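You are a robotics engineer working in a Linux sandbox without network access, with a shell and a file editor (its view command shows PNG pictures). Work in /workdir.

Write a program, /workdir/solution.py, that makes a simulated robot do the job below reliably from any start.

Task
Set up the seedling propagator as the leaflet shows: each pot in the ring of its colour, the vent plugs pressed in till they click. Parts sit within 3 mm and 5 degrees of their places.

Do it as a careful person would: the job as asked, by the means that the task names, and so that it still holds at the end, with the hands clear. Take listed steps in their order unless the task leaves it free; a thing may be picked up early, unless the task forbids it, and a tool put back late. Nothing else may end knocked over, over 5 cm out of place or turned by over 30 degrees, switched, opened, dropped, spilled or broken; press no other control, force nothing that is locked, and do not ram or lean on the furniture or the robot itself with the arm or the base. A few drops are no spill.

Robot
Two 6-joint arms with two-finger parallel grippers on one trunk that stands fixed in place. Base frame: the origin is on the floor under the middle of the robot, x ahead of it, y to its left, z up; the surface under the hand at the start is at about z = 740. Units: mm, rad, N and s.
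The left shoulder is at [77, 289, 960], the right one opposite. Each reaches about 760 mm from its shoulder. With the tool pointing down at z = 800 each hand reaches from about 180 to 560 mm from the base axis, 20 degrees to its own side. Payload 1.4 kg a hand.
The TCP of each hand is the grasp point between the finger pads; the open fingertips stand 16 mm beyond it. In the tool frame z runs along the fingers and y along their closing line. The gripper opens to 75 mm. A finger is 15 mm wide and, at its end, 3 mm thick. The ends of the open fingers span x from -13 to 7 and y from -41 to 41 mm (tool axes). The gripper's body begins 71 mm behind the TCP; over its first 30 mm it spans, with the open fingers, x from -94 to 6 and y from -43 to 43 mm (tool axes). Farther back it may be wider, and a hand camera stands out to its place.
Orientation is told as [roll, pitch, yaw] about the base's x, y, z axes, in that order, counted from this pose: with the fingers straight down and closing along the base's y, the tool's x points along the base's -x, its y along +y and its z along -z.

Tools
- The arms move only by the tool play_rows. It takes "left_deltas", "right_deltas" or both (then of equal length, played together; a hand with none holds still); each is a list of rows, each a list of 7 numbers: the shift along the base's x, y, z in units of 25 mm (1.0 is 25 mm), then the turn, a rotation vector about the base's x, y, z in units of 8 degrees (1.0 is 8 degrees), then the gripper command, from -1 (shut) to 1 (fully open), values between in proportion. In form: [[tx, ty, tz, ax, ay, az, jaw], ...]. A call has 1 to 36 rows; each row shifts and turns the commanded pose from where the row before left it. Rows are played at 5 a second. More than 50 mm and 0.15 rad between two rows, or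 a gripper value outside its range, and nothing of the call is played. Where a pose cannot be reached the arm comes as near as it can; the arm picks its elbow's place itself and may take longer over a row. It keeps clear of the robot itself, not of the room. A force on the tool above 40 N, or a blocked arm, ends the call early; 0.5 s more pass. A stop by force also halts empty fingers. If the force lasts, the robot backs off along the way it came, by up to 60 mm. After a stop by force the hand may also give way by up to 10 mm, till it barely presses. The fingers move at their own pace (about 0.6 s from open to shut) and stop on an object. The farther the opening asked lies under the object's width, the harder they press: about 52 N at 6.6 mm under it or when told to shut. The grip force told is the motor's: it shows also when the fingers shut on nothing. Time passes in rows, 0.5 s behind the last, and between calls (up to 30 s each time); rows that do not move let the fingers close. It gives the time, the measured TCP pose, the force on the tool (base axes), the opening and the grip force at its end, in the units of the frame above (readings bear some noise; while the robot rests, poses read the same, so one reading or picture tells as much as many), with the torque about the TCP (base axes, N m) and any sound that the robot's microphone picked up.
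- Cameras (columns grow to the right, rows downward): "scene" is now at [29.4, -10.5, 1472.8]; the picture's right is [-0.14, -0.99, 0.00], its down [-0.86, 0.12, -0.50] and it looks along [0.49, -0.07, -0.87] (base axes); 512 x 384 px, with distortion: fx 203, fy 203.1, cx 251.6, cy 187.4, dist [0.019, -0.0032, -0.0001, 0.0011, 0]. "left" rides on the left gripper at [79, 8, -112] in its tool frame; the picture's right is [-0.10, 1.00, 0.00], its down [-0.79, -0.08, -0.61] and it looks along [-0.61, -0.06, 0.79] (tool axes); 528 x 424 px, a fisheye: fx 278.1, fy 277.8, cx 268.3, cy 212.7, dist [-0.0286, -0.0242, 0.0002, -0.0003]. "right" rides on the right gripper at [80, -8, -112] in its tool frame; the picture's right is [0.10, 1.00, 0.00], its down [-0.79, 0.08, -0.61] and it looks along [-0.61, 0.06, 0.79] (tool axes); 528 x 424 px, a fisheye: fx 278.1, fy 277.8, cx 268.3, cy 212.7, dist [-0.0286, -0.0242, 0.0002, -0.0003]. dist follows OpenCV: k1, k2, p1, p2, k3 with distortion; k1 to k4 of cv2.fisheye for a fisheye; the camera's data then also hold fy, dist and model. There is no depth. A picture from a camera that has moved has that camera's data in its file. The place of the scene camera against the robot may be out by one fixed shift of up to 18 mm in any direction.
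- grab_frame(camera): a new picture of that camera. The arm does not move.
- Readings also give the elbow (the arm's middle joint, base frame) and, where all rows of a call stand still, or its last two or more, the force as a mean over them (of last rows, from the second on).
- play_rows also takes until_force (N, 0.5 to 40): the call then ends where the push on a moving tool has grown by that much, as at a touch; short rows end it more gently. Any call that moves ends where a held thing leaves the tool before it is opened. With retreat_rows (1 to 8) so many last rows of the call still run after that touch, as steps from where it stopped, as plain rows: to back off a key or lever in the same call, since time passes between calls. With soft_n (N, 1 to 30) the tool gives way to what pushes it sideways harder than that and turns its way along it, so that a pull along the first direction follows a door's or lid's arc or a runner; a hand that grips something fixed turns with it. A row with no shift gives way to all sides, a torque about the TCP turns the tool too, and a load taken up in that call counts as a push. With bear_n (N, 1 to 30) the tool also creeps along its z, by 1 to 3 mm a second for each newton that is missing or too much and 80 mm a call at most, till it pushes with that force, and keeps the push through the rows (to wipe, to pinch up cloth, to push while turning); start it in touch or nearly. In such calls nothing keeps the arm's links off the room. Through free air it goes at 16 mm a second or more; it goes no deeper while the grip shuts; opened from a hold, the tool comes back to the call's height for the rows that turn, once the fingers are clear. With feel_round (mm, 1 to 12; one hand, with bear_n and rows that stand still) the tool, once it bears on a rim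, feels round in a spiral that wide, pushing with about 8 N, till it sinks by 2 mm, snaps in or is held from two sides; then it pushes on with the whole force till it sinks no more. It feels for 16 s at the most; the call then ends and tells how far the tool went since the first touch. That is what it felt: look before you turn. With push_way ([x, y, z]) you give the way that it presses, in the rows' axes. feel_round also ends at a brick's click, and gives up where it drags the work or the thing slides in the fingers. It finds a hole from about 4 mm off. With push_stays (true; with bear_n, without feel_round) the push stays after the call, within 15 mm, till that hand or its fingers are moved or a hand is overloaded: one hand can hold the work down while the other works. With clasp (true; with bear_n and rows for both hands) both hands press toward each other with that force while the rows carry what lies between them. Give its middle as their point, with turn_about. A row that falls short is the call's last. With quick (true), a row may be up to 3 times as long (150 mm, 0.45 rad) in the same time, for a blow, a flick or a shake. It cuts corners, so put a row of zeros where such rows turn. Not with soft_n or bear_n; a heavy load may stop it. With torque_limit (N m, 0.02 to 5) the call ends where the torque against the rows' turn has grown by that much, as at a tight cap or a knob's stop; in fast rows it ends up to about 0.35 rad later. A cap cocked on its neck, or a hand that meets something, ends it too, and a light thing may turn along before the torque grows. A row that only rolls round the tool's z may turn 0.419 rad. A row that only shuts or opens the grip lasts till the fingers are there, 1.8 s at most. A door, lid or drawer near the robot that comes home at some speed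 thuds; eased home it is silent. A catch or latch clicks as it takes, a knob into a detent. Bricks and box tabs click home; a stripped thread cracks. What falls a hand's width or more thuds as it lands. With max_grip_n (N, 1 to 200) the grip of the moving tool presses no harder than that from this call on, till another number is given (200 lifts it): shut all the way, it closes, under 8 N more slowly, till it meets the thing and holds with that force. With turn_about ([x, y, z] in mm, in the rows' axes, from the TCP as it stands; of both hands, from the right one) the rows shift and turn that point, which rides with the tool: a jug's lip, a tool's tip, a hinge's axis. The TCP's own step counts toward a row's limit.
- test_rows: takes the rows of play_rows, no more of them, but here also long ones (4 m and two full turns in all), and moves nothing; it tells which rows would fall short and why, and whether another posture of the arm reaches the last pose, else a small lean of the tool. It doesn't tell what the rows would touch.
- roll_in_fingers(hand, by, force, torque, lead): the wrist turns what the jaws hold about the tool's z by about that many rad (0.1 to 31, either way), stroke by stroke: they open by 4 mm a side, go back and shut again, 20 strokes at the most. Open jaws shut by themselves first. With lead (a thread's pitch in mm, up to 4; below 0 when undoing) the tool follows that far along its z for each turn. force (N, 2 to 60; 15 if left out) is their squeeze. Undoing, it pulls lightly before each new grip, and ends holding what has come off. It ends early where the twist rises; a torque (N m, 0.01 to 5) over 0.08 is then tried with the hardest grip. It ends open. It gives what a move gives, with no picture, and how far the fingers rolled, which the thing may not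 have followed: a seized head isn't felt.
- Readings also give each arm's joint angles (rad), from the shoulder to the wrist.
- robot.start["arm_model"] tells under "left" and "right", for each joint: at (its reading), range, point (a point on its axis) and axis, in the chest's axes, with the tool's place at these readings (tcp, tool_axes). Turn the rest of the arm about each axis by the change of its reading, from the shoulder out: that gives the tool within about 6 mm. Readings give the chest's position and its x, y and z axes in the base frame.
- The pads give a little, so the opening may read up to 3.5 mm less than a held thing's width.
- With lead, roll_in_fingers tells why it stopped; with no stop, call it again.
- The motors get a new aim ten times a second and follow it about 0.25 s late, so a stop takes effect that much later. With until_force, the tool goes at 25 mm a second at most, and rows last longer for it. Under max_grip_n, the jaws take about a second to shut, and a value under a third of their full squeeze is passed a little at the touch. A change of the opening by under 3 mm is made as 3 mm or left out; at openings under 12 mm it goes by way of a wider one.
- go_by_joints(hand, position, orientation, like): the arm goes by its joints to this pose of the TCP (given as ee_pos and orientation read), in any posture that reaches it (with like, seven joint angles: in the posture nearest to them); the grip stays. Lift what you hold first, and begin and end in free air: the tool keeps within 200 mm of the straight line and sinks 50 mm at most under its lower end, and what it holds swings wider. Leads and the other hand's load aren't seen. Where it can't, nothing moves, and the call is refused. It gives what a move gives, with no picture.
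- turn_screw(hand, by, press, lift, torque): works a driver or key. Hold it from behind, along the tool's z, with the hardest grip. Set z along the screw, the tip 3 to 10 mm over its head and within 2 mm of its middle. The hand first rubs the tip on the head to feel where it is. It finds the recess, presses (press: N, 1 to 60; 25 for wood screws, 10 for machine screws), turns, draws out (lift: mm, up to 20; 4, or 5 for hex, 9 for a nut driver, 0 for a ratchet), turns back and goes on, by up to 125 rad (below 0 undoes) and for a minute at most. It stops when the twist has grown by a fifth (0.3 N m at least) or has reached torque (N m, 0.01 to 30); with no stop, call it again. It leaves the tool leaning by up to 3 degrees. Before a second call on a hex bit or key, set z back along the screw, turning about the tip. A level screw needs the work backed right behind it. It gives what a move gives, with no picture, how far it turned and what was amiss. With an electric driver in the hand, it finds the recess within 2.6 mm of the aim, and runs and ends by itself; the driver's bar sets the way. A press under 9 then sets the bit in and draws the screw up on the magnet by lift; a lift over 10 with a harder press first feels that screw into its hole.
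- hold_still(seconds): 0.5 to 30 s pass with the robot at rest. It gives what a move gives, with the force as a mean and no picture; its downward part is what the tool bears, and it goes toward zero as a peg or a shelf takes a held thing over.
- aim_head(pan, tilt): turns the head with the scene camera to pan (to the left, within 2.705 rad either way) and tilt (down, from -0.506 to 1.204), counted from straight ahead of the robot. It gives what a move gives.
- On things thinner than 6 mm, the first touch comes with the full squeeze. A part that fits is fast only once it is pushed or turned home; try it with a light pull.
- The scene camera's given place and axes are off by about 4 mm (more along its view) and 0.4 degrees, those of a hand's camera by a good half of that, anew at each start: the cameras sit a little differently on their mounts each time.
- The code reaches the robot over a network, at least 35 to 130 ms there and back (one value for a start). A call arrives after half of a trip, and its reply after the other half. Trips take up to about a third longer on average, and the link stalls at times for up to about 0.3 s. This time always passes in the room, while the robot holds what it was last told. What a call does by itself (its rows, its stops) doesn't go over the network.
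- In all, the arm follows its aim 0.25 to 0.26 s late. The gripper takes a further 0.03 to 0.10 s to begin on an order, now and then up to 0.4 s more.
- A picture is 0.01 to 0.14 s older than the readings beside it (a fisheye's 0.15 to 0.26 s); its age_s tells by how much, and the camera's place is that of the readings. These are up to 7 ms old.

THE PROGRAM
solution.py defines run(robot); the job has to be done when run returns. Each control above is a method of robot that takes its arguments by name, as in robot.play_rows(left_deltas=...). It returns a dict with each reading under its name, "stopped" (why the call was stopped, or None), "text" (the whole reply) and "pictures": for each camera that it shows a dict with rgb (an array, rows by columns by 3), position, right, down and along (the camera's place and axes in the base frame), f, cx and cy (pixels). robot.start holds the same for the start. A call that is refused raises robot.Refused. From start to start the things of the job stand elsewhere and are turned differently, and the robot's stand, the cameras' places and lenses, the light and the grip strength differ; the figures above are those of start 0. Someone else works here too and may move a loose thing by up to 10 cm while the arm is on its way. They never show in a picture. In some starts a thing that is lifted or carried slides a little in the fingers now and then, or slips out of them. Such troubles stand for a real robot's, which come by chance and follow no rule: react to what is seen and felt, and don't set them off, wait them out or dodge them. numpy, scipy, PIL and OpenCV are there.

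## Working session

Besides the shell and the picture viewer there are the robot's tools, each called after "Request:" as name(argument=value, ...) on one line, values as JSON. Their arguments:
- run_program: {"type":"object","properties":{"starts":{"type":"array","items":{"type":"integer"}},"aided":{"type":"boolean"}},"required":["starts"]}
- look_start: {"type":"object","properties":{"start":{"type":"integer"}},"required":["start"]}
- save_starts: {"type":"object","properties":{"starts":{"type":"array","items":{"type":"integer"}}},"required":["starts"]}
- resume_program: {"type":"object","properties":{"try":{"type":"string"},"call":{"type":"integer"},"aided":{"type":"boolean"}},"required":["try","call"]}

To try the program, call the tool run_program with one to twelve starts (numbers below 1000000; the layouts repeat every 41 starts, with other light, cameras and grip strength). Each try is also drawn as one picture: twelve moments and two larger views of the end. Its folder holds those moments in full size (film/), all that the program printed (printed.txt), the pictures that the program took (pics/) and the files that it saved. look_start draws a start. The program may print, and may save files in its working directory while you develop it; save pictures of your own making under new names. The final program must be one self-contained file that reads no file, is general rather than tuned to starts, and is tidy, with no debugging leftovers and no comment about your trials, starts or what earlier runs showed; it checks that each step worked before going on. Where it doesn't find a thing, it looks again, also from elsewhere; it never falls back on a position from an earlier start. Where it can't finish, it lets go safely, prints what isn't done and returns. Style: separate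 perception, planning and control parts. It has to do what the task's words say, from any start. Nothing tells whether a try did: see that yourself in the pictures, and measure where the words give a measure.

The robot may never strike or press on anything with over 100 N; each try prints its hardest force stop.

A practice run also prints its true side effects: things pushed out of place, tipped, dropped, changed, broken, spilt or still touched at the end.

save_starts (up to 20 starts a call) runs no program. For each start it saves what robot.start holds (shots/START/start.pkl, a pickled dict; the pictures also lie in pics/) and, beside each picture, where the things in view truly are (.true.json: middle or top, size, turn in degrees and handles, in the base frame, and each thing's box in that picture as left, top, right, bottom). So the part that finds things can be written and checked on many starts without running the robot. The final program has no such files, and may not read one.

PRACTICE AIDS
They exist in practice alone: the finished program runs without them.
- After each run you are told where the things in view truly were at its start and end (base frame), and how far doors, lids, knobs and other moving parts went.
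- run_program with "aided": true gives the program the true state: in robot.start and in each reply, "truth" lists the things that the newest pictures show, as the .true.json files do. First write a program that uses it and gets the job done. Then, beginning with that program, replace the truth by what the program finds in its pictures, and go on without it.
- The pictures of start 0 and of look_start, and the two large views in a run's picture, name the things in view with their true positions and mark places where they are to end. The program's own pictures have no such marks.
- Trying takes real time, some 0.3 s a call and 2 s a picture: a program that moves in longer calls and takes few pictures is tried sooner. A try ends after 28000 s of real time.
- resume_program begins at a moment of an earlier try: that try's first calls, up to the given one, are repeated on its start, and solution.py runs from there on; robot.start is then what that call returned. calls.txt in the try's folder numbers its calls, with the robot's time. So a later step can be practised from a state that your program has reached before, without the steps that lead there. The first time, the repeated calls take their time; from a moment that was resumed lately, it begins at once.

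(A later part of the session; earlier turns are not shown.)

```bash
cd /workdir; sed -n 1,420p src/c_percep.py
```

```text
# ======================================================================================================================
# Perception
# ======================================================================================================================

WOOD_CHROMA = np.array([0.13, -0.17])
# For the first six COLOURS, seen from the wood's chroma: hue (degrees), its half width, least and full strength.
HUES = [(192, 27, 0.14, 0.36), (135, 25, 0.27, 0.45), (277, 20, 0.12, 0.35), (326, 24, 0.10, 0.30),
        (339, 17, 0.20, 0.50), (4, 15, 0.18, 0.45)]


def spread(level=0.0, upright=0.0, tilt=0.0, yaw=0.0):
    """Standard deviations of a pose: in x and y, in z, and (in degrees) about x and y and about z."""
    return np.maximum([level, level, upright, tilt * DEG, tilt * DEG, yaw * DEG], [0.02] * 3 + [1e-4] * 3)


class View:
    """A picture of a hand's fisheye camera, with one map for each colour that the parts have."""

    def __init__(self, picture, camera):
        self.rgb = picture["rgb"].astype(np.float32)
        self.size = np.array(self.rgb.shape[1::-1])
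        self.focal = np.array([picture["f"], picture["fy"]])
        self.middle = np.array([picture["cx"], picture["cy"]])
        self.dist = np.r_[1, picture["dist"]]
        self.maps = self._colour_maps(camera)

    def pixels(self, local):
        """The pixels of points given in the camera's own frame."""
        radius = np.hypot(local[..., 0], local[..., 1]) + 1e-9
        angle = np.minimum(np.arctan2(radius, local[..., 2]), 1.4)
        bent = angle * np.polyval(self.dist[::-1], angle ** 2)
        return local[..., :2] * (bent / radius)[..., None] * self.focal + self.middle

    def shows(self, pixels):
        return ((pixels > 4) & (pixels < self.size - 5)).all(-1) & (length(pixels - self.middle) < 0.93 * self.focal[0])

    @staticmethod
    def sample(image, pixels):
        """An image's values at a two-dimensional array of pixels."""
        return cv2.remap(image, pixels.astype(np.float32), None, cv2.INTER_LINEAR, borderMode=cv2.BORDER_REPLICATE)

    def lookup(self, pixels, colours):
        """The value of each pixel in the map of its own colour."""
        column, row = np.moveaxis(np.clip(np.rint(pixels), 0, self.size - 1).astype(int), -1, 0)
        return self.maps[row, column, colours]

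    def _colour_maps(self, camera):
        """The wood of the table serves as the reference for the camera's colour cast and brightness."""
        logs = np.log(cv2.GaussianBlur(self.rgb, (0, 0), 0.7) + 12)
        chroma, light = logs[..., [0, 2]] - logs[..., 1:2], logs.mean(-1)
        table = np.moveaxis(np.mgrid[200:760:8, -560:480:8, TABLE:TABLE + 1], 0, -1)[:, :, 0]
        spots = self.pixels(carry(inverse(camera), table))
        tones, lights = (self.sample(image, spots)[self.shows(spots)] for image in (chroma, light))
        wood, level = WOOD_CHROMA, np.median(light)
        for reach in (0.15, 0.1, 0.07):
            alike = (length(tones - wood) < reach) & (lights > 4.1)
            if alike.sum() > 20:
                wood, level = np.median(tones[alike], 0), np.median(lights[alike])
        away, light = chroma - wood.astype(np.float32), light - np.float32(level)
        hue, strength = np.arctan2(away[..., 1], away[..., 0]) / np.float32(DEG), length(away)
        maps = [ramp(strength, low, high) * ramp(np.abs((hue - middle + 180) % 360 - 180), width + 6, width - 6)
                for middle, width, low, high in HUES]
        neutral = ramp(away @ np.float32([-0.6, 0.8]), 0.03, 0.15) * ramp(length(away + WOOD_CHROMA), 0.28, 0.16)
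        pale = neutral * ramp(light, -0.75, -0.45)
        return np.stack([*maps, pale, 0.6 * pale + light, light / 0.6, -light / 0.6], -1).astype(np.float32)


class Frame:
    """A pose relative to a parent frame, or to the base if it has none."""

    def __init__(self, parent=None, pose=np.eye(4)):
        self.parent, self.pose = parent, pose

    @property
    def world(self):
        return self.parent.world @ self.pose if self.parent else self.pose

    def lineage(self):
        return [self] + (self.parent.lineage() if self.parent else [])

    def move_by(self, step):
        self.pose = nudged(self.pose, step)

    def twists(self):
        """The twist in the base frame that each of the six numbers of a step gives."""
        axes = self.parent.world[:3, :3] if self.parent else np.eye(3)
        return np.block([[axes, np.cross(self.world[:3, 3], axes.T).T], [np.zeros((3, 3)), axes]])


class Thing(Frame):
    def __init__(self, kind, parent=None, pose=np.eye(4)):
        super().__init__(parent, pose)
        self.kind = kind


class Posture(Frame):
    """The tool's pose as the joints' readings give it, with offsets for the sag that the motors do not see."""

    def __init__(self, arm, parent):
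        super().__init__(parent)
        self.arm, self.joints, self.offsets = arm, np.zeros(6), np.zeros(6)

    def read(self, joints):
        self.joints = joints
        self.pose, self._twists = self.arm.chain(joints + self.offsets)

    def move_by(self, step):
        self.offsets = self.offsets + step
        self.read(self.joints)

    def twists(self):
        return self._twists


class Belief:
    """The frames whose poses are estimated, with the covariance of their errors (a Kalman filter's state)."""

    def __init__(self):
        self.frames, self.covariance = [], np.zeros((0, 0))

    def slot(self, frame):
        return slice(6 * self.frames.index(frame), 6 * self.frames.index(frame) + 6)

    def reset(self, frame, deviations, keep=0.0):
        """Forgets the frame's error, or all but a part of it, and gives it these deviations anew."""
        if frame not in self.frames:
            self.frames.append(frame)
            self.covariance = np.pad(self.covariance, (0, 6))
        self.covariance[self.slot(frame)] *= keep
        self.covariance[:, self.slot(frame)] *= keep
        self.loosen(frame, deviations * np.sqrt(1 - keep ** 2))

    def loosen(self, frame, deviations):
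        self.covariance[self.slot(frame), self.slot(frame)] += np.diag(np.square(deviations))

    def slopes(self, frame, points, ways):
        """How points that ride on a frame shift along the given ways, for a step of each estimated frame."""
        wrenches, slopes = np.c_[ways, np.cross(points, ways)], np.zeros((len(points), len(self.covariance)))
        for link in (link for link in frame.lineage() if link in self.frames):
            slopes[:, self.slot(link)] = wrenches @ link.twists()
        return slopes

    def pin(self, frame, deviation):
        """Takes in that the frame's origin is where it is thought to be, within this deviation."""
        slopes = self.slopes(frame, np.tile(frame.world[:3, 3], (3, 1)), np.eye(3))
        shared = slopes @ self.covariance
        self.covariance -= shared.T @ np.linalg.solve(shared @ slopes.T + deviation ** 2 * np.eye(3), shared)


class Track:
    """What one picture shows of one thing: how many edge points, which part of all, and how well they match."""

    def __init__(self, thing):
        self.thing, self.count, self.seen, self.match, self.fill = thing, 0, 0.0, 0.0, 0.0

    @property
    def good(self):
        return self.count >= 10 and self.match >= 0.42

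    @property
    def quality(self):
        return self.match * ramp(self.fill, 0.15, 0.6)

    @property
    def in_view(self):
        return np.sqrt(ramp(self.count, 8, 24 if self.thing.kind.is_round else 150) * ramp(self.seen, 0.1, 0.8))


class Fit:
    """Updates a belief from one picture, by fitting the things' outlines to the edges in it."""

    def __init__(self, view, camera, belief, things, screens):
        self.view, self.camera, self.belief, self.screens = view, camera, belief, screens
        self.tracks = {thing: Track(thing) for thing in things}
        self.prior = np.linalg.inv(belief.covariance)
        self.normal, self.drift = self.prior, np.zeros(len(self.prior))

    def run(self):
        """Fits all things, then fits again without those that the picture does not bear out."""
        tracks = self._settle(list(self.tracks.values()), (6, 4, 3, 2), search=True)
        self._settle([track for track in tracks if track.good], (2, 1.5))
        self.belief.covariance = np.linalg.inv(self.normal)
        return self.tracks

    def _settle(self, tracks, reaches, search=False):
        for k, reach in enumerate(reaches):
            if k % 2 == 0:
                tracks = [track for track in tracks if self._choose_edges(track) >= 10]
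            for track in tracks:
                self._find_edges(track, reach, self._best_shift(track) if search and k == 0 else 0)
            for scale in (reach, reach / 2, reach / 3):
                self._improve(tracks, scale)
        return tracks

    def _choose_edges(self, track):
        """Picks the thing's edge points that nothing else hides."""
        camera, own = self.camera.world, track.thing.world
        points, ways, outward, colours = track.thing.kind.edges(carry(inverse(own), camera[:3, 3]), 0.011)
        keep = self.view.shows(self.view.pixels(carry(inverse(camera) @ own, points)))
        world = carry(own, points)
        world += 2.5 * unit(camera[:3, 3] - world)
        for other in self.screens:
            if other is not track.thing and keep.any():
                back = inverse(other.world)
                eye, local = carry(back, camera[:3, 3]), carry(back, world)
                if other.kind.hull.blocks(eye, local, 2).any():
                    for solid in (solid for solid in other.kind.solids if not solid.clear):
                        keep &= ~solid.blocks(eye, local, 1.0)
        track.points, track.ways, track.outward, track.colours = points[keep], ways[keep], outward[keep], colours[keep]
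        track.count, track.seen = int(keep.sum()), keep.sum() / max(len(keep), 1)
        return track.count

    def _draw(self, track):
        """The pixels of the edge points, and the normals there, which point away from the colour."""
        to_camera = inverse(self.camera.world) @ track.thing.world
        pixels, ahead, out = (self.view.pixels(carry(to_camera, track.points + 0.05 * way))
                              for way in (0, track.ways, track.outward))
        normals = unit(ahead - pixels)[:, ::-1] * [1, -1]
        track.normals = normals * np.where(((out - pixels) * normals).sum(1) < 0, -1, 1)[:, None]
        track.found = pixels
        return pixels, track.normals

    def _best_shift(self, track):
        """The shift in the picture, within the belief's doubt, at which the outline meets its colours best."""
        pixels, normals = self._draw(track)
        slopes = self._misses(track)[1][::4]
        reach = min(3.5 * np.sqrt(((slopes @ self.belief.covariance) * slopes).sum(1).max()), 40)
        if reach < 3:
            return 0
        pixels, normals, colours = (array[::max(1, len(pixels) // 90)] for array in (pixels, normals, track.colours))
        shifts = 2.0 * np.array(list(itertools.product(range(-int(reach / 2), int(reach / 2) + 1), repeat=2)))
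        spots = pixels + shifts[:, None]
        fall = self.view.lookup(spots - 2 * normals, colours) - self.view.lookup(spots + 2 * normals, colours)
        return shifts[np.argmax(np.clip(fall, -0.3, 0.6).mean(1) * (1 - 0.25 * (length(shifts) / reach) ** 2))]

    def _find_edges(self, track, reach, shift):
        """Searches across each edge point for the end of its colour, then for the steepest change beside that."""
        pixels, normals = self._draw(track)
        steps = np.arange(-reach - 3, reach + 3.1, 0.5)
        lines = [(pixels + shift + k * normals[:, ::-1] * [1, -1])[:, None] + steps[:, None] * normals[:, None]
                 for k in (-1, 0, 1)]
        colour = sum(self.view.lookup(line, track.colours[:, None]) for line in lines) / 3
        rgb = sum(self.view.sample(self.view.rgb, line) for line in lines) / 3
        fall = -6.4 * ndimage.gaussian_filter1d(colour, 1.5, order=1, mode="nearest")
        steep = length(ndimage.gaussian_filter1d(rgb, 1.2, axis=1, order=1, mode="nearest"))
        rows = np.arange(len(pixels))
        best = np.argmax((fall * np.exp(-0.5 * (steps / reach) ** 2))[:, 6:-6], 1) + 6
        strength = ramp(fall[rows, best], 0.05, 0.3)
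        for _ in range(3):
            best += np.argmax([steep[rows, best + k] for k in (-1, 0, 1)], 0) - 1
        before, peak, after = (steep[rows, best + k] for k in (-1, 0, 1))
        offset = steps[best] + 0.25 * np.clip((before - after) / np.minimum(before - 2 * peak + after, -1e-6), -1, 1)
        track.found = pixels + shift + offset[:, None] * normals
        track.weights = strength * ramp(peak, 0.7, 2.5) * (peak >= np.maximum(before, after))
        filled = np.clip(colour[:, 1:len(steps) // 2].max(1), 0, 1)
        track.fill = np.average(filled, weights=1.001 - (track.colours == COLOURS.index("light")))

    def _misses(self, track):
        """How far each edge point lies from its edge (pixels), and how that changes with the belief's frames."""
        points = carry(track.thing.world, track.points)
        moved = carry(inverse(self.camera.world), points + np.vstack([np.zeros(3), 0.01 * np.eye(3)])[:, None])
        across = ((self.view.pixels(moved) - track.found) * track.normals).sum(-1)
        slope = (across[1:] - across[0]).T / 0.01
        return across[0], self.belief.slopes(track.thing, points, slope) - self.belief.slopes(self.camera, points, slope)

    def _improve(self, tracks, scale):
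        """One robust Gauss-Newton step. The errors along one outline are alike, so many points count for less each."""
        self.normal, pull = self.prior.copy(), self.prior @ self.drift
        for track in tracks:
            miss, slopes = self._misses(track)
            trust = track.weights / (1 + (miss / scale) ** 2) / (max(0.45, 0.4 * scale) ** 2 * (1 + track.count / 60))
            self.normal += slopes.T @ (trust[:, None] * slopes)
            pull += slopes.T @ (trust * miss)
            track.match = (np.minimum(2 * track.weights, 1) * ramp(np.abs(miss), 1.6, 0.8)).mean()
        step = -np.linalg.solve(self.normal, pull)
        self.drift += step
        for frame in self.belief.frames:
            frame.move_by(step[self.belief.slot(frame)])


def try_pose(view, camera, kind, pose, deviations, screens):
    """Fits one part from a guessed pose, with the camera held fixed; gives its track."""
    thing, belief = Thing(kind, pose=pose), Belief()
    belief.reset(thing, deviations)
    return Fit(view, Frame(pose=camera), belief, [thing], screens).run()[thing]


class Finder:
    """Searches a stretch of the table for parts, in one picture that is laid flat at several heights."""
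    CELL, RIM = 3.0, 45

    def __init__(self, view, camera, screens, low=(150, -740), high=(850, 580)):
        self.view, self.camera, self.screens = view, camera, screens
        x, y = (np.arange(a - self.RIM * self.CELL, b + self.RIM * self.CELL, self.CELL) for a, b in zip(low, high))
        self.cells = np.stack(np.meshgrid(x, y, [TABLE], indexing="ij"), -1)[:, :, 0]
        self.pixels = functools.lru_cache(None)(
            lambda level: view.pixels(carry(inverse(camera), self.cells + 6 * level * UP)).astype(np.float32))
        self.flat = functools.lru_cache(None)(self._flat)

    def _flat(self, level, colour):
        pixels = self.pixels(level)
        image = self.view.sample(np.clip(self.view.maps[..., colour], 0, 1), pixels) * self.view.shows(pixels)
        return cv2.GaussianBlur(image, (0, 0), 0.6)

    @staticmethod
    def _probes(kind, rest):
        """Points just inside and just outside the outline of a part that rests so, with their colours and signs."""
        standing = kind.is_round and lean(rest) < 1
        points, _, outward, colours = kind.edges(carry(inverse(rest), [-280 * standing, 0, 400]), 0.012)
        chosen = np.flatnonzero(colours != COLOURS.index("light"))
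        chosen = chosen[::max(1, len(chosen) // 40)]
        inside, outside = (2.5, 6) if kind.is_round else (3, 9)
        probes = np.vstack([points[chosen] - inside * outward[chosen], points[chosen] + outside * outward[chosen]])
        return carry(rest, probes), np.tile(colours[chosen], 2), np.repeat([1, -1], len(chosen)) / len(chosen)

    def guesses(self, kind, rest, count):
        """The poses at which the probes meet their colours best."""
        probes, colours, signs = self._probes(kind, rest)
        rows, columns = np.array(self.cells.shape[:2]) - 2 * self.RIM
        yaws = np.arange(0, 360, (45 if lean(rest) < 1 else 15) if kind.is_round else 8) * DEG
        scores = np.zeros((len(yaws), rows, columns), np.float32)
        for score, yaw in zip(scores, yaws):
            cells = np.rint(probes @ about_z(yaw).T / [self.CELL, self.CELL, 6]).astype(int) + [self.RIM, self.RIM, 0]
            for (i, j, level), colour, sign in zip(cells, colours, signs):
                score += np.float32(sign) * self.flat(level, colour)[i:i + rows, j:j + columns]
        best = scores.max(0)
        peaks = np.argwhere((best == ndimage.maximum_filter(best, 13)) & (best > 0.2))
        peaks = sorted(peaks, key=lambda peak: -best[tuple(peak)])[:count]
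        return [make_pose(self.cells[i + self.RIM, j + self.RIM], about_z(yaws[scores[:, i, j].argmax()]))
                for i, j in peaks]

    def find(self, kind, rest=np.eye(4), count=4):
        """Sightings of a kind of part: how sure each is, and its pose."""
        eye, sightings = self.camera[:3, 3], []
        for guess in self.guesses(kind, rest, count):
            deviations = spread(7, 10, 2, 0 if kind.is_round and lean(rest) < 1 else 6)
            track = try_pose(self.view, self.camera, kind, guess @ rest, deviations, self.screens)
            foot = track.thing.pose @ inverse(rest)
            place = eye + (foot[:3, 3] - eye) * (TABLE - eye[2]) / (foot[2, 3] - eye[2])
            sightings.append((track.quality * track.in_view, make_pose(place, about_z(heading(foot))) @ rest))
        return sightings


class Eye:
    """The frames that lead from one arm's readings to its true tool and camera, each with its own kind of error."""
    PLAY = spread(1.3, 1.2, 0.22, 0.2)
    SAG = np.array([0.008, 0.01, 0.018, 0.026, 0.028, 0.04])

    def __init__(self, arm, mount, belief):
        self.arm, self.belief, self.last_joints = arm, belief, None
        self.base = Frame()
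        self.posture = Posture(arm, self.base)
        self.flange = Frame(self.posture)
        self.tool = Frame(self.flange)
        self.camera = Frame(self.tool, mount)
        self.posture.read(arm.inverse(make_pose([380, 280 * arm.sign, 900], FINGERS_DOWN)))
        for frame, deviations in ((self.base, spread(7, 5)), (self.posture, self.SAG), (self.flange, spread(7, 5)),
                                  (self.tool, self.PLAY), (self.camera, spread(2.5, 2.5, 0.2, 0.2))):
            belief.reset(frame, deviations)
        belief.pin(self.tool, 3)

    def move_to(self, joints):
        """Takes the joints' readings at a new picture; the farther they moved, the less of the old play holds."""
        moved = 0 if self.last_joints is None else np.abs(joints - self.last_joints).sum()
        keep = 0.9 * np.exp(-moved / 0.4)
        self.posture.read(joints)
        self.tool.pose, self.last_joints = nudged(np.eye(4), keep * step_between(np.eye(4), self.tool.pose)), joints
        self.belief.reset(self.tool, self.PLAY, keep)
        self.belief.loosen(self.posture, np.full(6, 0.0015 * np.sqrt(moved)))

    def joints_for(self, tools):
        """The readings at which the true tool has one or many given poses."""
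        poses = inverse(self.base.pose) @ tools @ inverse(self.flange.pose @ self.tool.pose)
        return self.arm.inverse(poses) - self.posture.offsets

    def tool_at(self, joints):
        return self.base.pose @ self.arm.forward(joints + self.posture.offsets) @ self.flange.pose @ self.tool.pose


class Shot:
    """A picture with the readings that belong to it."""

    def __init__(self, eye, picture, opening):
        self.eye, self.joints, self.opening = eye, eye.posture.joints, opening
        self.tool, self.camera = eye.tool.world, eye.camera.world
        self.view = View(picture, self.camera)

    def hand(self):
        return Thing(hand_kind(round(self.opening)), pose=self.tool)


class Scene:
    """All that is known of the parts and of the hands' true poses."""

    def __init__(self):
        self.belief, self.things = Belief(), []

    def attach(self, thing, parent, deviations, world=None):
        """Ties a thing to the frame that now carries it (None for the table)."""
        world = thing.world if world is None else world
        thing.parent, thing.pose = parent, inverse(parent.world) @ world if parent else world
        self.belief.reset(thing, deviations)
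        if thing not in self.things:
            self.things.append(thing)

    def calibrate(self, shot):
        """Finds how the camera sits on the hand, from the outline of the open fingers."""
        fingers = Thing(OpenFingers(shot.opening), shot.eye.tool)
        return Fit(shot.view, shot.eye.camera, self.belief, [fingers], []).run()[fingers].good

    def observe(self, shot):
        """Updates the poses from a shot; gives the track of each thing."""
        shot.eye.move_to(shot.joints)
        for thing in self.things:
            self.belief.loosen(thing, spread(0.2, 0, 0, 0 if thing.kind.is_round else 0.05))
        hand = Thing(hand_kind(round(shot.opening)), shot.eye.tool)
        tracks = Fit(shot.view, shot.eye.camera, self.belief, self.things, self.things + [hand]).run()
        shot.tool, shot.camera = shot.eye.tool.world, shot.eye.camera.world
```

```bash
cd /workdir; sed -n 420,470p src/c_percep.py; echo ------; cat tmp/dev.py; echo ------; cat tmp/base.py; echo ------; cat tmp/dettest.py; echo -----; cat solution.py | tail -60
```

```text
        shot.tool, shot.camera = shot.eye.tool.world, shot.eye.camera.world
        return tracks

    def is_taken(self, kind, pose):
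        """Whether a known thing already stands where this one is thought to be."""
        middle = carry(pose, kind.hull.centre)
        return any(other.kind.hull.distance(carry(inverse(other.world), middle)) < 6 for other in self.things)

    def support(self, kind, pose, shots):
        """How well all shots together bear out a small part near this pose, and the pose that they agree on."""
        thing, belief, sure, total = Thing(kind, pose=pose), Belief(), 0, 0.4
        belief.reset(thing, spread(6, 0, 0, 0 if lean(pose) < 1 else 4))
        for shot in sorted(shots, key=lambda shot: length(shot.camera[:3, 3] - pose[:3, 3])):
            belief.loosen(thing, spread(1.2, 0.5))
            track = Fit(shot.view, Frame(pose=shot.camera), belief, [thing], self.things + [shot.hand()]).run()[thing]
            sure, total = sure + track.quality * track.in_view ** 2, total + track.in_view ** 2
        return sure / total, make_pose([*thing.pose[:2, 3], pose[2, 3]], thing.pose[:3, :3])

    def locate(self, thing, shots, finders):
        """Looks for a thing all over the shots, and enters it if it is there."""
        kind, sightings = thing.kind, []
        for quality, pose in sorted((s for finder in finders for s in finder.find(kind)), key=lambda s: -s[0]):
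            is_new = all(length(pose[:2, 3] - other[:2, 3]) > 14 for _, other in sightings)
            if quality > 0.5 and is_new and not self.is_taken(kind, pose):
                sightings.append((quality, pose))
        if kind.is_round:
            sightings = [self.support(kind, pose, shots) for _, pose in sightings[:7]]
        quality, pose = max(sightings, key=lambda s: s[0], default=(0, None))
        if quality > 0.5:
            self.attach(thing, None, spread(6) if kind.is_round else spread(25, yaw=4), pose)
        return quality > 0.5

    def survey(self, things, shots):
        """Finds the large parts first: they show how the arms sag, which sharpens the search for the small ones."""
        for large in (True, False):
            finders = [Finder(shot.view, shot.camera, [shot.hand()]) for shot in shots]
            for thing in (thing for thing in things if thing not in self.things and thing.kind.is_round != large):
                if self.locate(thing, shots, finders) and large:
                    for shot in sorted(shots, key=lambda shot: length(shot.camera[:3, 3] - thing.pose[:3, 3])):
                        self.observe(shot)
                    finders = [Finder(shot.view, shot.camera, [shot.hand()]) for shot in shots]
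            for shot in shots:
                self.observe(shot)
------
import os,glob,pickle,json,sys,time
for _f in sorted(glob.glob('/workdir/src/[a-z]_*.py')): exec(compile(open(_f).read(),_f,'exec'))
sys.path.insert(0,'/workdir/tmp'); from mont import mont
np.set_printoptions(precision=2,suppress=True,linewidth=170)
LAY=pickle.load(open('/workdir/tmp/layouts.pkl','rb'))
NAMES={'green water tray':'tray','grey pot rack':'rack','clear dome':'dome','black gauge tube':'tube','orange float':'float','red vent plug':'plug',**{c+' seedling pot':c+' pot' for c in RINGS}}
def truth(s): return [(NAMES[t['name']],make_pose([*t['centre'][:2],740],about_z(t['yaw']*DEG))) for t in LAY[s%41] if t['name'] in NAMES]
def cam_of(p): return make_pose(p['position'],turn(turn_vector(np.array([p['right'],p['down'],p['along']],float).T)))
def tool_of(r,s): return make_pose(r[s+'_ee_pos'],Rotation.from_euler('xyz',r[s+'_orientation']).as_matrix()@FINGERS_DOWN)
def dots(rgb,uvs,scale=2,box=None):
    im=cv2.resize(rgb.astype(np.uint8)[...,::-1],None,fx=scale,fy=scale,interpolation=cv2.INTER_CUBIC)
    for uv,col in uvs:
        for u in uv:
            if np.all(np.abs(u)<2000): cv2.circle(im,tuple(np.round(((u+0.5)*scale-0.5)*16).astype(int)),10,col,-1,cv2.LINE_AA,4)
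    if box is not None: im=im[max(0,int(box[1]*scale)):int(box[3]*scale),max(0,int(box[0]*scale)):int(box[2]*scale)]
    return im
------
import numpy as np, cv2, json, pickle, time
from scipy.spatial.transform import Rotation as Rot
np.set_printoptions(precision=2, suppress=True, linewidth=160)
R0=np.diag([-1.,1,-1])
def Rof(o): return Rot.from_euler('xyz',o).as_matrix()@R0
def Rd(roll,pitch,yaw): return Rof(np.radians([roll,pitch,yaw]))
def rodr(a,t):
    K=np.array([[0,-a[2],a[1]],[a[2],0,-a[0]],[-a[1],a[0],0]])
    return np.eye(3)+np.sin(t)*K+(1-np.cos(t))*K@K
def Rz(t): return rodr([0,0,1.],t)
def Ry(t): return rodr([0,1.,0],t)
def Rx(t): return rodr([1.,0,0],t)
RNG=np.array([[-2.58309, 3.01942], [-1.53589, 2.05949], [0.03491, 3.05433], [-1.53589, 1.53589], [0.03491, 3.10669], [-2.05949, 2.05949]])
RT=np.array([[0,0,1.],[0,1,0],[-1,0,0]])
class Kin:
    def __init__(s,side):
        s.sg=1 if side=='left' else -1
        s.b=np.array([60.,300*s.sg,960])
    def fk(s,q,full=False):
        yaw=-s.sg*q[0]; A=Rz(yaw)
        sh=s.b+A@[20,0,0]; A=A@Ry(q[1]); el=sh+A@[0,0,264]
        A=A@Ry(q[2]-np.pi/2); w1=el+A@[245,0,60]
        A=A@Ry(q[3]); w=w1+A@[74,0,0]
        A=A@Rz(s.sg*(q[4]-np.pi/2))@Rx(-s.sg*q[5]); R=A@RT
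        p=w+R@[44,0,166.3]
        return (p,R,sh,el,w1,w) if full else (p,R)
    def ik(s,p,R):
        w=p-R@[44,0,166.3]; d=w-s.b; yaw=np.arctan2(d[1],d[0])
        M=Rz(-yaw)@R@RT.T
        b=np.arcsin(np.clip(M[1,0],-1,1)); th=np.arctan2(-M[2,0],M[0,0]); c=np.arctan2(-M[1,2],M[1,1])
        r=np.hypot(d[0],d[1])-20-74*np.cos(th); h=d[2]+74*np.sin(th)
        l1=264; l2=np.hypot(245,60); D=np.hypot(r,h)
        ce=(D*D-l1*l1-l2*l2)/(2*l1*l2)
        if abs(ce)>1: return None
        e=np.arccos(ce); q2=np.arctan2(r,h)-np.arctan2(l2*np.sin(e),l1+l2*np.cos(e))
        q3=e+np.arctan2(60,245)
        q4=th-q2-(q3-np.pi/2)
        return np.array([-s.sg*yaw,q2,q3,q4,np.pi/2+s.sg*b,-s.sg*c])
    def margin(s,p,R):
        q=s.ik(np.array(p,float),R)
        if q is None: return -1
        return min((q-RNG[:,0]).min(),(RNG[:,1]-q).min(),q[2]-0.24-0.15)
class Arm:
    def __init__(s,robot,name):
        s.r=robot; s.n=name; s.last=robot.start; s.k=Kin(name)
        s.p=np.array(robot.start[name+'_ee_pos']); s.R=Rof(robot.start[name+'_orientation']); s.jaw=robot.start[name+'_opening']/37.5-1
        s.jaw=float(np.clip(s.jaw,-1,1))
    def rows(s,p,R,jaw=None,step=40,rstep=0.13,tail=0):
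        if jaw is None: jaw=s.jaw
        d=np.array(p)-s.p; rv=Rot.from_matrix(R@s.R.T).as_rotvec()
        n=int(max(1,np.ceil(np.linalg.norm(d)/step),np.ceil(np.linalg.norm(rv)/rstep)))
        return [[*map(float,d/n/25),*map(float,np.degrees(rv)/n/8),jaw]]*n+[[0,0,0,0,0,0,jaw]]*tail
    def go(s,p,R=None,jaw=None,step=40,tail=0,show=True,**kw):
        if R is None: R=s.R
        m=s.k.margin(p,R)
        if m<0: print('unreachable',s.n,p,m); return None
        rows=s.rows(p,R,jaw,step,tail=tail)
        for i in range(0,len(rows),36):
            r=s.r.play_rows(**{s.n+'_deltas':rows[i:i+36]},**kw)
        s.p=np.array(p,float); s.R=R; s.last=r
        if jaw is not None: s.jaw=jaw
        e=np.array(r[s.n+'_ee_pos'])-s.p
        if show: print(s.n,'cmd',s.p,'err',e,'rot',np.degrees(Rot.from_matrix(Rof(r[s.n+'_orientation'])@R.T).as_rotvec()),'F',r[s.n+'_contact_force'],'op',r[s.n+'_opening'],r['stopped'],'t',r['time'])
        if np.linalg.norm(e)>20:
            print(r['text']); s.p=np.array(r[s.n+'_ee_pos']); s.R=Rof(r[s.n+'_orientation'])
        return r
LOG=[]
def qof(r,n): return np.array(r[n+'_joint angles'])[[0,1,3,4,5,6]]
def qfine(A,r): return A.k.ik(np.array(r[A.n+'_ee_pos']),Rof(r[A.n+'_orientation']))
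def play_q(A,qs,tail=0,jaw=None,tag='',**kw):
    if jaw is not None: A.jaw=jaw
    rows=[]; pp,RR=A.p,A.R
    for q in qs:
        pn,Rn=A.k.fk(q)
        rows.append([*map(float,(pn-pp)/25),*map(float,np.degrees(Rot.from_matrix(Rn@RR.T).as_rotvec())/8),A.jaw]); pp,RR=pn,Rn
    rows+=[[0,0,0,0,0,0,A.jaw]]*tail
    for i in range(0,len(rows),36): r=A.r.play_rows(**{A.n+'_deltas':rows[i:i+36]},**kw)
    A.p,A.R=pp,RR; A.last=r
    LOG.append(dict(arm=A.n,tag=tag,qs=np.array(qs),r={k:v for k,v in r.items() if k not in('pictures',)}))
    return r
def goq(A,p,R,tail=1,step=0.06,**kw):
    q0=A.k.ik(A.p,A.R); q1=A.k.ik(np.array(p,float),R)
    if q1 is None or A.k.margin(p,R)<0.02: print('unreachable',p); return None
    n=int(max(1,np.ceil(abs(q1-q0).max()/step)))
    r=play_q(A,[q0+(q1-q0)*i/n for i in range(1,n+1)],tail=tail,**kw)
    e=np.array(r[A.n+'_ee_pos'])-A.p
    if np.linalg.norm(e)>25 or r['stopped']:
        print(r['text']); A.p=np.array(r[A.n+'_ee_pos']); A.R=Rof(r[A.n+'_orientation'])
    return r
def snap(robot,cam):
    g=robot.grab_frame(camera=cam); LOG[-1].setdefault('pics',{})[cam]=g['pictures'][cam]; LOG[-1]['truth']=g.get('truth'); return g['pictures'][cam]
------
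exec(open('/workdir/tmp/dev.py').read())
K=[make_tray(),make_rack(),make_dome(),*map(make_pot,('yellow','blue','orange')),make_float(),make_plug(),make_plug(),make_pot('white'),make_tube()]
_s=Scene.support
def sup(self,kind,pose,shots):
    q,pose=_s(self,kind,pose,shots); SUP.setdefault(kind.name,[]).append(f'{q:.2f}/{min(length(pose[:2,3]-T[:2,3]) for n,T in TR if n==kind.name):.0f}'); return q,pose
Scene.support=sup
for s in map(int,sys.argv[1:]):
    st,L=pickle.load(open(f'runs/010_start{s}/log.pkl','rb')); TR=truth(s); t0=time.time(); SUP={}
    sc=Scene(); eyes={a:Eye(Arm(a),inverse(tool_of(st,a))@cam_of(st['pictures'][a]),sc.belief) for a in('left','right')}; shots=[]; m0={a:e.camera.pose for a,e in eyes.items()}
    for e in L:
        for side,p in e.get('pics',{}).items():
            ey=eyes[side]; ey.posture.read(ey.posture.arm.inverse(tool_of(e['r'],side))); shots.append(Shot(ey,p,e['r'][side+'_opening']))
            ok=sc.calibrate(shots[-1])
            if not ok: print('  mount',side,ok,step_between(m0[side],ey.camera.pose)*[1,1,1,57,57,57])
    things=[Thing(k) for k in K]; sc.survey(things,shots)
    print('start',s,round(time.time()-t0),'s','sag',*[np.r_[e.posture.offsets*1000,e.base.pose[:3,3],e.flange.pose[:3,3]].round() for e in eyes.values()])
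    for t in things:
        if t not in sc.things: print('  MISSING',t.kind.name,SUP.get(t.kind.name)); continue
        T=min((T for n,T in TR if n==t.kind.name),key=lambda T:length(T[:2,3]-t.pose[:2,3]))
        print(f'  {t.kind.name:11}',(t.pose[:2,3]-T[:2,3]).round(1),'' if t.kind.is_round else round(((heading(t.pose)-heading(T))/DEG+90)%180-90,1),*SUP.get(t.kind.name,[]))
-----
        q=s.ik(np.array(p,float),R)
        if q is None: return -1
        return min((q-RNG[:,0]).min(),(RNG[:,1]-q).min(),q[2]-0.24-0.15)
class Arm:
    def __init__(s,robot,name):
        s.r=robot; s.n=name; s.last=robot.start; s.k=Kin(name)
        s.p=np.array(robot.start[name+'_ee_pos']); s.R=Rof(robot.start[name+'_orientation']); s.jaw=robot.start[name+'_opening']/37.5-1
        s.jaw=float(np.clip(s.jaw,-1,1))
    def rows(s,p,R,jaw=None,step=40,rstep=0.13,tail=0):
        if jaw is None: jaw=s.jaw
        d=np.array(p)-s.p; rv=Rot.from_matrix(R@s.R.T).as_rotvec()
        n=int(max(1,np.ceil(np.linalg.norm(d)/step),np.ceil(np.linalg.norm(rv)/rstep)))
        return [[*map(float,d/n/25),*map(float,np.degrees(rv)/n/8),jaw]]*n+[[0,0,0,0,0,0,jaw]]*tail
    def go(s,p,R=None,jaw=None,step=40,tail=0,show=True,**kw):
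        if R is None: R=s.R
        m=s.k.margin(p,R)
        if m<0: print('unreachable',s.n,p,m); return None
        rows=s.rows(p,R,jaw,step,tail=tail)
        for i in range(0,len(rows),36):
            r=s.r.play_rows(**{s.n+'_deltas':rows[i:i+36]},**kw)
        s.p=np.array(p,float); s.R=R; s.last=r
        if jaw is not None: s.jaw=jaw
        e=np.array(r[s.n+'_ee_pos'])-s.p
        if show: print(s.n,'cmd',s.p,'err',e,'rot',np.degrees(Rot.from_matrix(Rof(r[s.n+'_orientation'])@R.T).as_rotvec()),'F',r[s.n+'_contact_force'],'op',r[s.n+'_opening'],r['stopped'],'t',r['time'])
        if np.linalg.norm(e)>20:
            print(r['text']); s.p=np.array(r[s.n+'_ee_pos']); s.R=Rof(r[s.n+'_orientation'])
        return r
LOG=[]
def qof(r,n): return np.array(r[n+'_joint angles'])[[0,1,3,4,5,6]]
def qfine(A,r): return A.k.ik(np.array(r[A.n+'_ee_pos']),Rof(r[A.n+'_orientation']))
def play_q(A,qs,tail=0,jaw=None,tag='',**kw):
    if jaw is not None: A.jaw=jaw
    rows=[]; pp,RR=A.p,A.R
    for q in qs:
        pn,Rn=A.k.fk(q)
        rows.append([*map(float,(pn-pp)/25),*map(float,np.degrees(Rot.from_matrix(Rn@RR.T).as_rotvec())/8),A.jaw]); pp,RR=pn,Rn
    rows+=[[0,0,0,0,0,0,A.jaw]]*tail
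    for i in range(0,len(rows),36): r=A.r.play_rows(**{A.n+'_deltas':rows[i:i+36]},**kw)
    A.p,A.R=pp,RR; A.last=r
    LOG.append(dict(arm=A.n,tag=tag,qs=np.array(qs),r={k:v for k,v in r.items() if k not in('pictures',)}))
    return r
def goq(A,p,R,tail=1,step=0.06,**kw):
    q0=A.k.ik(A.p,A.R); q1=A.k.ik(np.array(p,float),R)
    if q1 is None or A.k.margin(p,R)<0.02: print('unreachable',p); return None
    n=int(max(1,np.ceil(abs(q1-q0).max()/step)))
    r=play_q(A,[q0+(q1-q0)*i/n for i in range(1,n+1)],tail=tail,**kw)
    e=np.array(r[A.n+'_ee_pos'])-A.p
    if np.linalg.norm(e)>25 or r['stopped']:
        print(r['text']); A.p=np.array(r[A.n+'_ee_pos']); A.R=Rof(r[A.n+'_orientation'])
    return r
def snap(robot,cam):
    g=robot.grab_frame(camera=cam); LOG[-1].setdefault('pics',{})[cam]=g['pictures'][cam]; LOG[-1]['truth']=g.get('truth'); return g['pictures'][cam]
def run(robot):
    arms=[Arm(robot,'left'),Arm(robot,'right')]
    for A in arms: goq(A,[230,430*A.k.sg,1000],Rd(0,0,0),step=0.09)
    for A in arms:
        s=A.k.sg
        for p,o in(((430,400*s,970),(0,-10,0)),((400,160*s,970),(0,-10,-10*s)),((230,120*s,980),(0,0,-10*s)),((230,430*s,1000),(0,0,0))):
            goq(A,p,Rd(*o),step=0.09); snap(robot,A.n)
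    pickle.dump((robot.start,LOG),open('log.pkl','wb'))
```

View /workdir/start0/pics/000_scene.png

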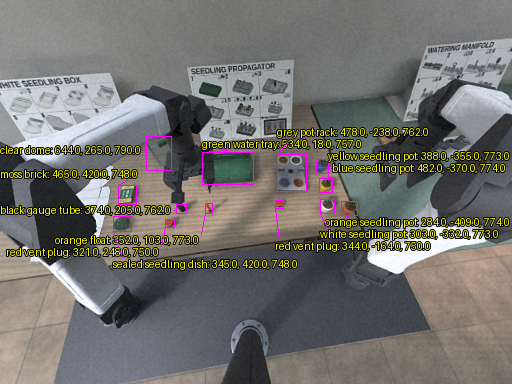

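```bash
cd /workdir; ls runs/010_start0 runs/010_start0/* | head -60; cat start0/pics/000_scene.true.json 2>/dev/null | head -50; ls shots/0 shots/0/pics; cat shots/0/pics/*scene.true.json | head -c 3000
```

```text
runs/010_start0/calls.txt
runs/010_start0/film.png
runs/010_start0/log.pkl
runs/010_start0/printed.txt
runs/010_start0/solution.py

runs/010_start0:
calls.txt
film
film.png
log.pkl
pics
printed.txt
solution.py

runs/010_start0/film:
00_0s.png
01_0s.png
02_7s.png
03_7s.png
04_7s.png
05_15s.png
06_15s.png
07_22s.png
08_22s.png
09_22s.png
10_26s.png
11_26s.png

runs/010_start0/pics:
000_left.json
000_left.png
000_right.json
000_right.png
000_scene.json
000_scene.png
005_left.json
005_left.png
007_left.json
007_left.png
009_left.json
009_left.png
012_left.json
012_left.png
014_right.json
014_right.png
016_right.json
016_right.png
019_right.json
019_right.png
021_right.json
021_right.png
shots/0:
pics
start.pkl

shots/0/pics:
000_left.json
000_left.png
000_left.true.json
000_right.json
000_right.png
000_right.true.json
000_scene.json
000_scene.png
000_scene.true.json
{"time_s": 0.0, "things": [{"name": "green water tray", "centre": [534.0, 18.0, 757.0], "size": [202.0, 132.0, 34.0], "yaw": 86.0, "tilt": 0, "foot_top_z": [740.0, 774.0], "box": [202, 152, 253, 184]}, {"name": "grey pot rack", "centre": [478.0, -238.0, 762.0], "size": [179.0, 109.0, 44.0], "yaw": -9.0, "tilt": 0, "foot_top_z": [740.0, 784.0], "box": [277, 154, 306, 191]}, {"name": "clear dome", "centre": [644.0, 265.0, 790.0], "size": [192.0, 122.0, 100.0], "yaw": 29.0, "tilt": 0, "foot_top_z": [740.0, 840.0], "box": [146, 136, 171, 170]}, {"name": "orange seedling pot", "centre": [284.0, -409.0, 774.0], "size": [42.0, 42.0, 68.0], "yaw": 91.0, "tilt": 0, "foot_top_z": [740.0, 808.0], "box": [341, 201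, 357, 215]}, {"name": "white seedling pot", "centre": [303.0, -332.0, 773.0], "size": [42.0, 42.0, 67.0], "yaw": 23.0, "tilt": 0, "foot_top_z": [740.0, 807.0], "box": [320, 199, 334, 213]}, {"name": "blue seedling pot", "centre": [482.0, -370.0, 774.0], "size": [42.0, 42.0, 68.0], "yaw": 145.0, "tilt": 0, "foot_top_z": [740.0, 808.0], "box": [316, 159, 328, 173]}, {"name": "yellow seedling pot", "centre": [388.0, -355.0, 773.0], "size": [42.0, 42.0, 66.0], "yaw": 88.0, "tilt": 0, "foot_top_z": [740.0, 806.0], "box": [319, 178, 332, 192]}, {"name": "black gauge tube", "centre": [374.0, 205.0, 762.0], "size": [22.0, 22.0, 44.0], "yaw": -94.0, "tilt": 0, "foot_top_z": [740.0, 784.0], "box": [176, 204, 186, 213]}, {"name": "orange float", "centre": [352.0, 103.0, 773.0], "size": [14.0, 14.0, 66.0], "yaw": 80.0, "tilt": 0, "foot_top_z": [740.0, 806.0], "box": [205, 203, 212, 213]}, {"name": "red vent plug", "centre": [344.0, -164.0, 750.0], "size": [28.0, 28.0, 20.0], "yaw": 85.0, "tilt": 0, "foot_top_z": [740.0, 760.0], "box": [275, 200, 283, 208]}, {"name": "red vent plug", "centre": [321.0, 248.0, 750.0], "size": [28.0, 28.0, 20.0], "yaw": 52.0, "tilt": 0, "foot_top_z": [740.0, 760.0], "box": [165, 219, 174, 227]}, {"name": "orange seal ring", "centre": [425.0, -725.0, 742.0], "size": [46.0, 46.0, 5.0], "yaw": 90.0, "tilt": 0, "foot_top_z": [740.0, 745.0]}, {"name": "sealed seedling dish", "centre": [345.0, 420.0, 748.0], "size": [54.0, 54.0, 17.0], "yaw": 90.0, "tilt": 0, "foot_top_z": [740.0, 757.0], "box": [113, 216, 131, 231]}, {"name": "moss brick", "centre": [465.0, 420.0, 748.0], "size": [75.0, 48.0, 17.0], "yaw": -2.0, "tilt": 0, "foot_top_z": [740.0, 757.0], "box": [118, 185, 136, 204]}, {"name": "green filter cap", "centre": [530.0, -720.0, 778.0], "size": [47.0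, 47.0, 40.0], "yaw": -90.0, "tilt": 0, "foot_top_z": [758.0, 798.0]}, {"name": "yellow filter screen", "centre": [425.0, -805.0, 769.0], "size": [24.0, 24.0, 58.0], "yaw": 90.0, "tilt": 0, "foot_top_z": [740.0, 798.0]}]}
```

```bash
cd /workdir; cat tmp/mont.py; python -c "
import cv2,numpy as np
ims=[cv2.imread(f'runs/010_start0/pics/{n}.png') for n in ('005_left','007_left','009_left','014_right','016_right','019_right')]
cv2.imwrite('tmp/m.png',np.vstack([np.hstack(ims[:3]),np.hstack(ims[3:])]))
"; cat runs/010_start0/calls.txt | head -30; python - <<'E'
import pickle
L=pickle.load(open('/workdir/tmp/layouts.pkl','rb'))
for s in range(30):
    d={}
    for t in L[s]:
        n=t['name']
        k={'green water tray':'TR','grey pot rack':'RK','clear dome':'DM','black gauge tube':'tb','orange float':'fl','red vent plug':'pl'}.get(n, n[0]+'p' if 'seedling pot' in n else None)
        if k: d.setdefault(k,[]).append(f"{t['centre'][0]:.0f},{t['centre'][1]:.0f}"+(f",{t['yaw']:.0f}" if k in('TR','RK','DM') else ''))
    print(s,' '.join(f"{k}:{'/'.join(v)}" for k,v in d.items()))
E
```

```text
import sys, cv2, numpy as np
def mont(files, cols, scale=1.0, out='tmp/m.png', crop=None):
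    ims=[]
    for f in files:
        im=cv2.imread(f) if isinstance(f,str) else f
        if crop: im=im[crop[1]:crop[3],crop[0]:crop[2]]
        im=cv2.resize(im,None,fx=scale,fy=scale,interpolation=cv2.INTER_CUBIC)
        ims.append(im)
    h=max(i.shape[0] for i in ims); w=max(i.shape[1] for i in ims)
    rows=(len(ims)+cols-1)//cols
    M=np.zeros((rows*h,cols*w,3),np.uint8)
    for k,i in enumerate(ims):
        r,c=divmod(k,cols); M[r*h:r*h+i.shape[0],c*w:c*w+i.shape[1]]=i
    cv2.imwrite(out,M)
if __name__=='__main__':
    mont(sys.argv[4:],int(sys.argv[1]),float(sys.argv[2]),sys.argv[3])
1 3.4 s play_rows
2 4.7 s play_rows
3 6.7 s play_rows
4 6.8 s grab_frame
5 9.3 s play_rows
6 9.4 s grab_frame
7 11.2 s play_rows
8 11.4 s grab_frame
9 15.2 s play_rows
10 15.4 s grab_frame
11 17.4 s play_rows
12 17.6 s grab_frame
13 20.0 s play_rows
14 20.2 s grab_frame
15 22.0 s play_rows
16 22.1 s grab_frame
17 26.0 s play_rows
18 26.1 s grab_frame
0 TR:534,18,86 RK:478,-238,-9 DM:644,265,29 op:284,-409 wp:303,-332 bp:482,-370 yp:388,-355 tb:374,205 fl:352,103 pl:344,-164/321,248
1 TR:525,-190,-90 RK:619,-465,-104 DM:637,87,12 op:681,-240 wp:372,-227 bp:490,-406 yp:653,-153 tb:415,-301 fl:363,-133 pl:360,-76/423,76
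2 TR:507,-182,174 RK:634,-429,-82 DM:506,85,-22 op:410,-322 wp:427,-434 bp:409,-511 yp:305,-512 tb:296,-316 fl:256,-91 pl:333,-251/264,-14
3 TR:369,18,99 RK:487,-209,9 DM:481,266,-12 op:218,-24 wp:539,108 bp:349,-322 yp:508,-322 tb:303,191 fl:224,143 pl:314,271/267,379
4 TR:358,-118,102 RK:516,-341,86 DM:363,228,164 op:267,-289 wp:514,-168 bp:278,-400 yp:413,-305 tb:201,-56 fl:239,87 pl:423,85/508,-66
5 TR:650,-119,-158 RK:711,-406,153 DM:705,143,-133 op:488,-72 wp:483,-211 bp:441,-292 yp:504,-390 tb:398,-42 fl:472,71 pl:546,54/530,125
6 TR:532,-111,149 RK:626,-439,-177 DM:591,134,92 op:386,-313 wp:457,-308 bp:304,-176 yp:463,-387 tb:348,13 fl:271,2 pl:331,113/310,177
7 TR:493,-18,-177 RK:492,-309,72 DM:524,206,26 op:280,-309 wp:317,-203 bp:307,-400 yp:296,-64 tb:246,-205 fl:347,142 pl:316,227/281,6
8 TR:590,-141,170 RK:668,-388,-100 DM:676,107,95 op:429,-443 wp:435,-373 bp:419,-153 yp:537,-397 tb:370,124 fl:440,3 pl:514,-2/448,189
9 TR:486,-23,110 RK:665,-284,83 DM:543,310,-102 op:273,-236 wp:503,-380 bp:323,-165 yp:309,-60 tb:277,10 fl:305,83 pl:377,282/262,303
10 TR:493,-34,79 RK:453,-261,98 DM:438,306,139 op:248,-41 wp:284,-169 bp:218,-205 yp:329,-102 tb:403,130 fl:343,136 pl:207,120/239,283
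11 TR:356,-50,-98 RK:519,-300,79 DM:412,202,-152 op:496,-10 wp:322,-306 bp:236,-248 yp:229,-155 tb:230,226 fl:272,114 pl:219,73/228,298
12 TR:407,-199,-105 RK:419,-578,-113 DM:468,84,107 op:359,-382 wp:245,-58 bp:286,-361 yp:669,-478 tb:323,162 fl:347,43 pl:542,-78/268,-116
13 TR:469,-133,-145 RK:700,-217,-106 DM:624,114,11 op:394,-462 wp:738,-369 bp:460,-324 yp:559,-341 tb:407,163 fl:386,34 pl:456,142/629,2
14 TR:575,31,-172 RK:733,-265,-91 DM:572,246,134 op:345,-355 wp:451,-339 bp:420,-22 yp:422,-184 tb:407,87 fl:343,57 pl:408,192/354,-94
15 TR:621,53,-172 RK:676,-250,-10 DM:543,348,-4 op:655,-121 wp:460,-106 bp:521,-293 yp:427,59 tb:407,137 fl:420,182 pl:396,-5/673,198
16 TR:401,-156,-90 RK:575,-302,-177 DM:570,215,88 op:481,-417 wp:335,-341 bp:284,-217 yp:583,-86 tb:262,-117 fl:334,68 pl:259,184/419,71
17 TR:601,8,-94 RK:489,-468,114 DM:447,164,87 op:326,-286 wp:506,-177 bp:347,-441 yp:395,-293 tb:474,-94 fl:434,-78 pl:349,72/296,150
18 TR:332,-146,-57 RK:548,-441,163 DM:650,110,-11 op:384,-345 wp:495,-283 bp:276,-360 yp:605,-141 tb:292,184 fl:271,4 pl:505,-183/351,32
19 TR:438,-49,4 RK:472,-256,1 DM:445,259,-61 op:278,-335 wp:280,-159 bp:509,-387 yp:271,-30 tb:572,62 fl:270,123 pl:274,197/640,203
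20 TR:537,-171,-70 RK:568,-417,-92 DM:495,142,78 op:382,-509 wp:374,-391 bp:338,-194 yp:362,-117 tb:272,-223 fl:274,56 pl:355,-54/363,27
21 TR:402,-54,-96 RK:581,-262,-113 DM:523,179,141 op:387,-243 wp:266,-59 bp:225,-277 yp:615,-34 tb:295,257 fl:350,201 pl:292,170/319,309
22 TR:439,-149,-176 RK:666,-253,144 DM:577,135,-3 op:364,-430 wp:374,-336 bp:445,-314 yp:640,-110 tb:381,120 fl:394,-5 pl:436,194/671,-20
23 TR:344,-94,90 RK:632,-264,-147 DM:586,170,-7 op:379,-268 wp:507,-104 bp:414,-423 yp:647,-60 tb:534,-45 fl:368,120 pl:395,199/291,177
24 TR:346,-62,159 RK:555,-346,-122 DM:497,226,-163 op:334,-440 wp:329,-337 bp:535,-123 yp:558,-23 tb:450,98 fl:306,120 pl:278,190/368,83
25 TR:417,-79,-96 RK:655,-131,107 DM:545,217,-68 op:537,-120 wp:496,-326 bp:260,37 yp:388,-323 tb:354,119 fl:322,71 pl:507,367/619,46
26 TR:566,-204,-77 RK:744,-514,34 DM:656,73,91 op:509,-475 wp:555,-397 bp:427,-378 yp:699,-297 tb:448,129 fl:455,-62 pl:401,-168/402,74
27 TR:390,-129,-17 RK:627,-298,-171 DM:605,124,-52 op:628,-43 wp:469,-299 bp:350,-334 yp:424,-401 tb:377,108 fl:334,-9 pl:402,1/388,198
28 TR:439,-165,36 RK:547,-387,171 DM:451,131,155 op:244,-411 wp:256,-322 bp:211,-221 yp:333,-407 tb:197,-73 fl:195,-14 pl:272,-136/305,18
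29 TR:454,-189,-38 RK:509,-485,-146 DM:523,80,17 op:202,-539 wp:357,-512 bp:253,-401 yp:465,-343 tb:303,-146 fl:336,-49 pl:293,-266/291,165
```

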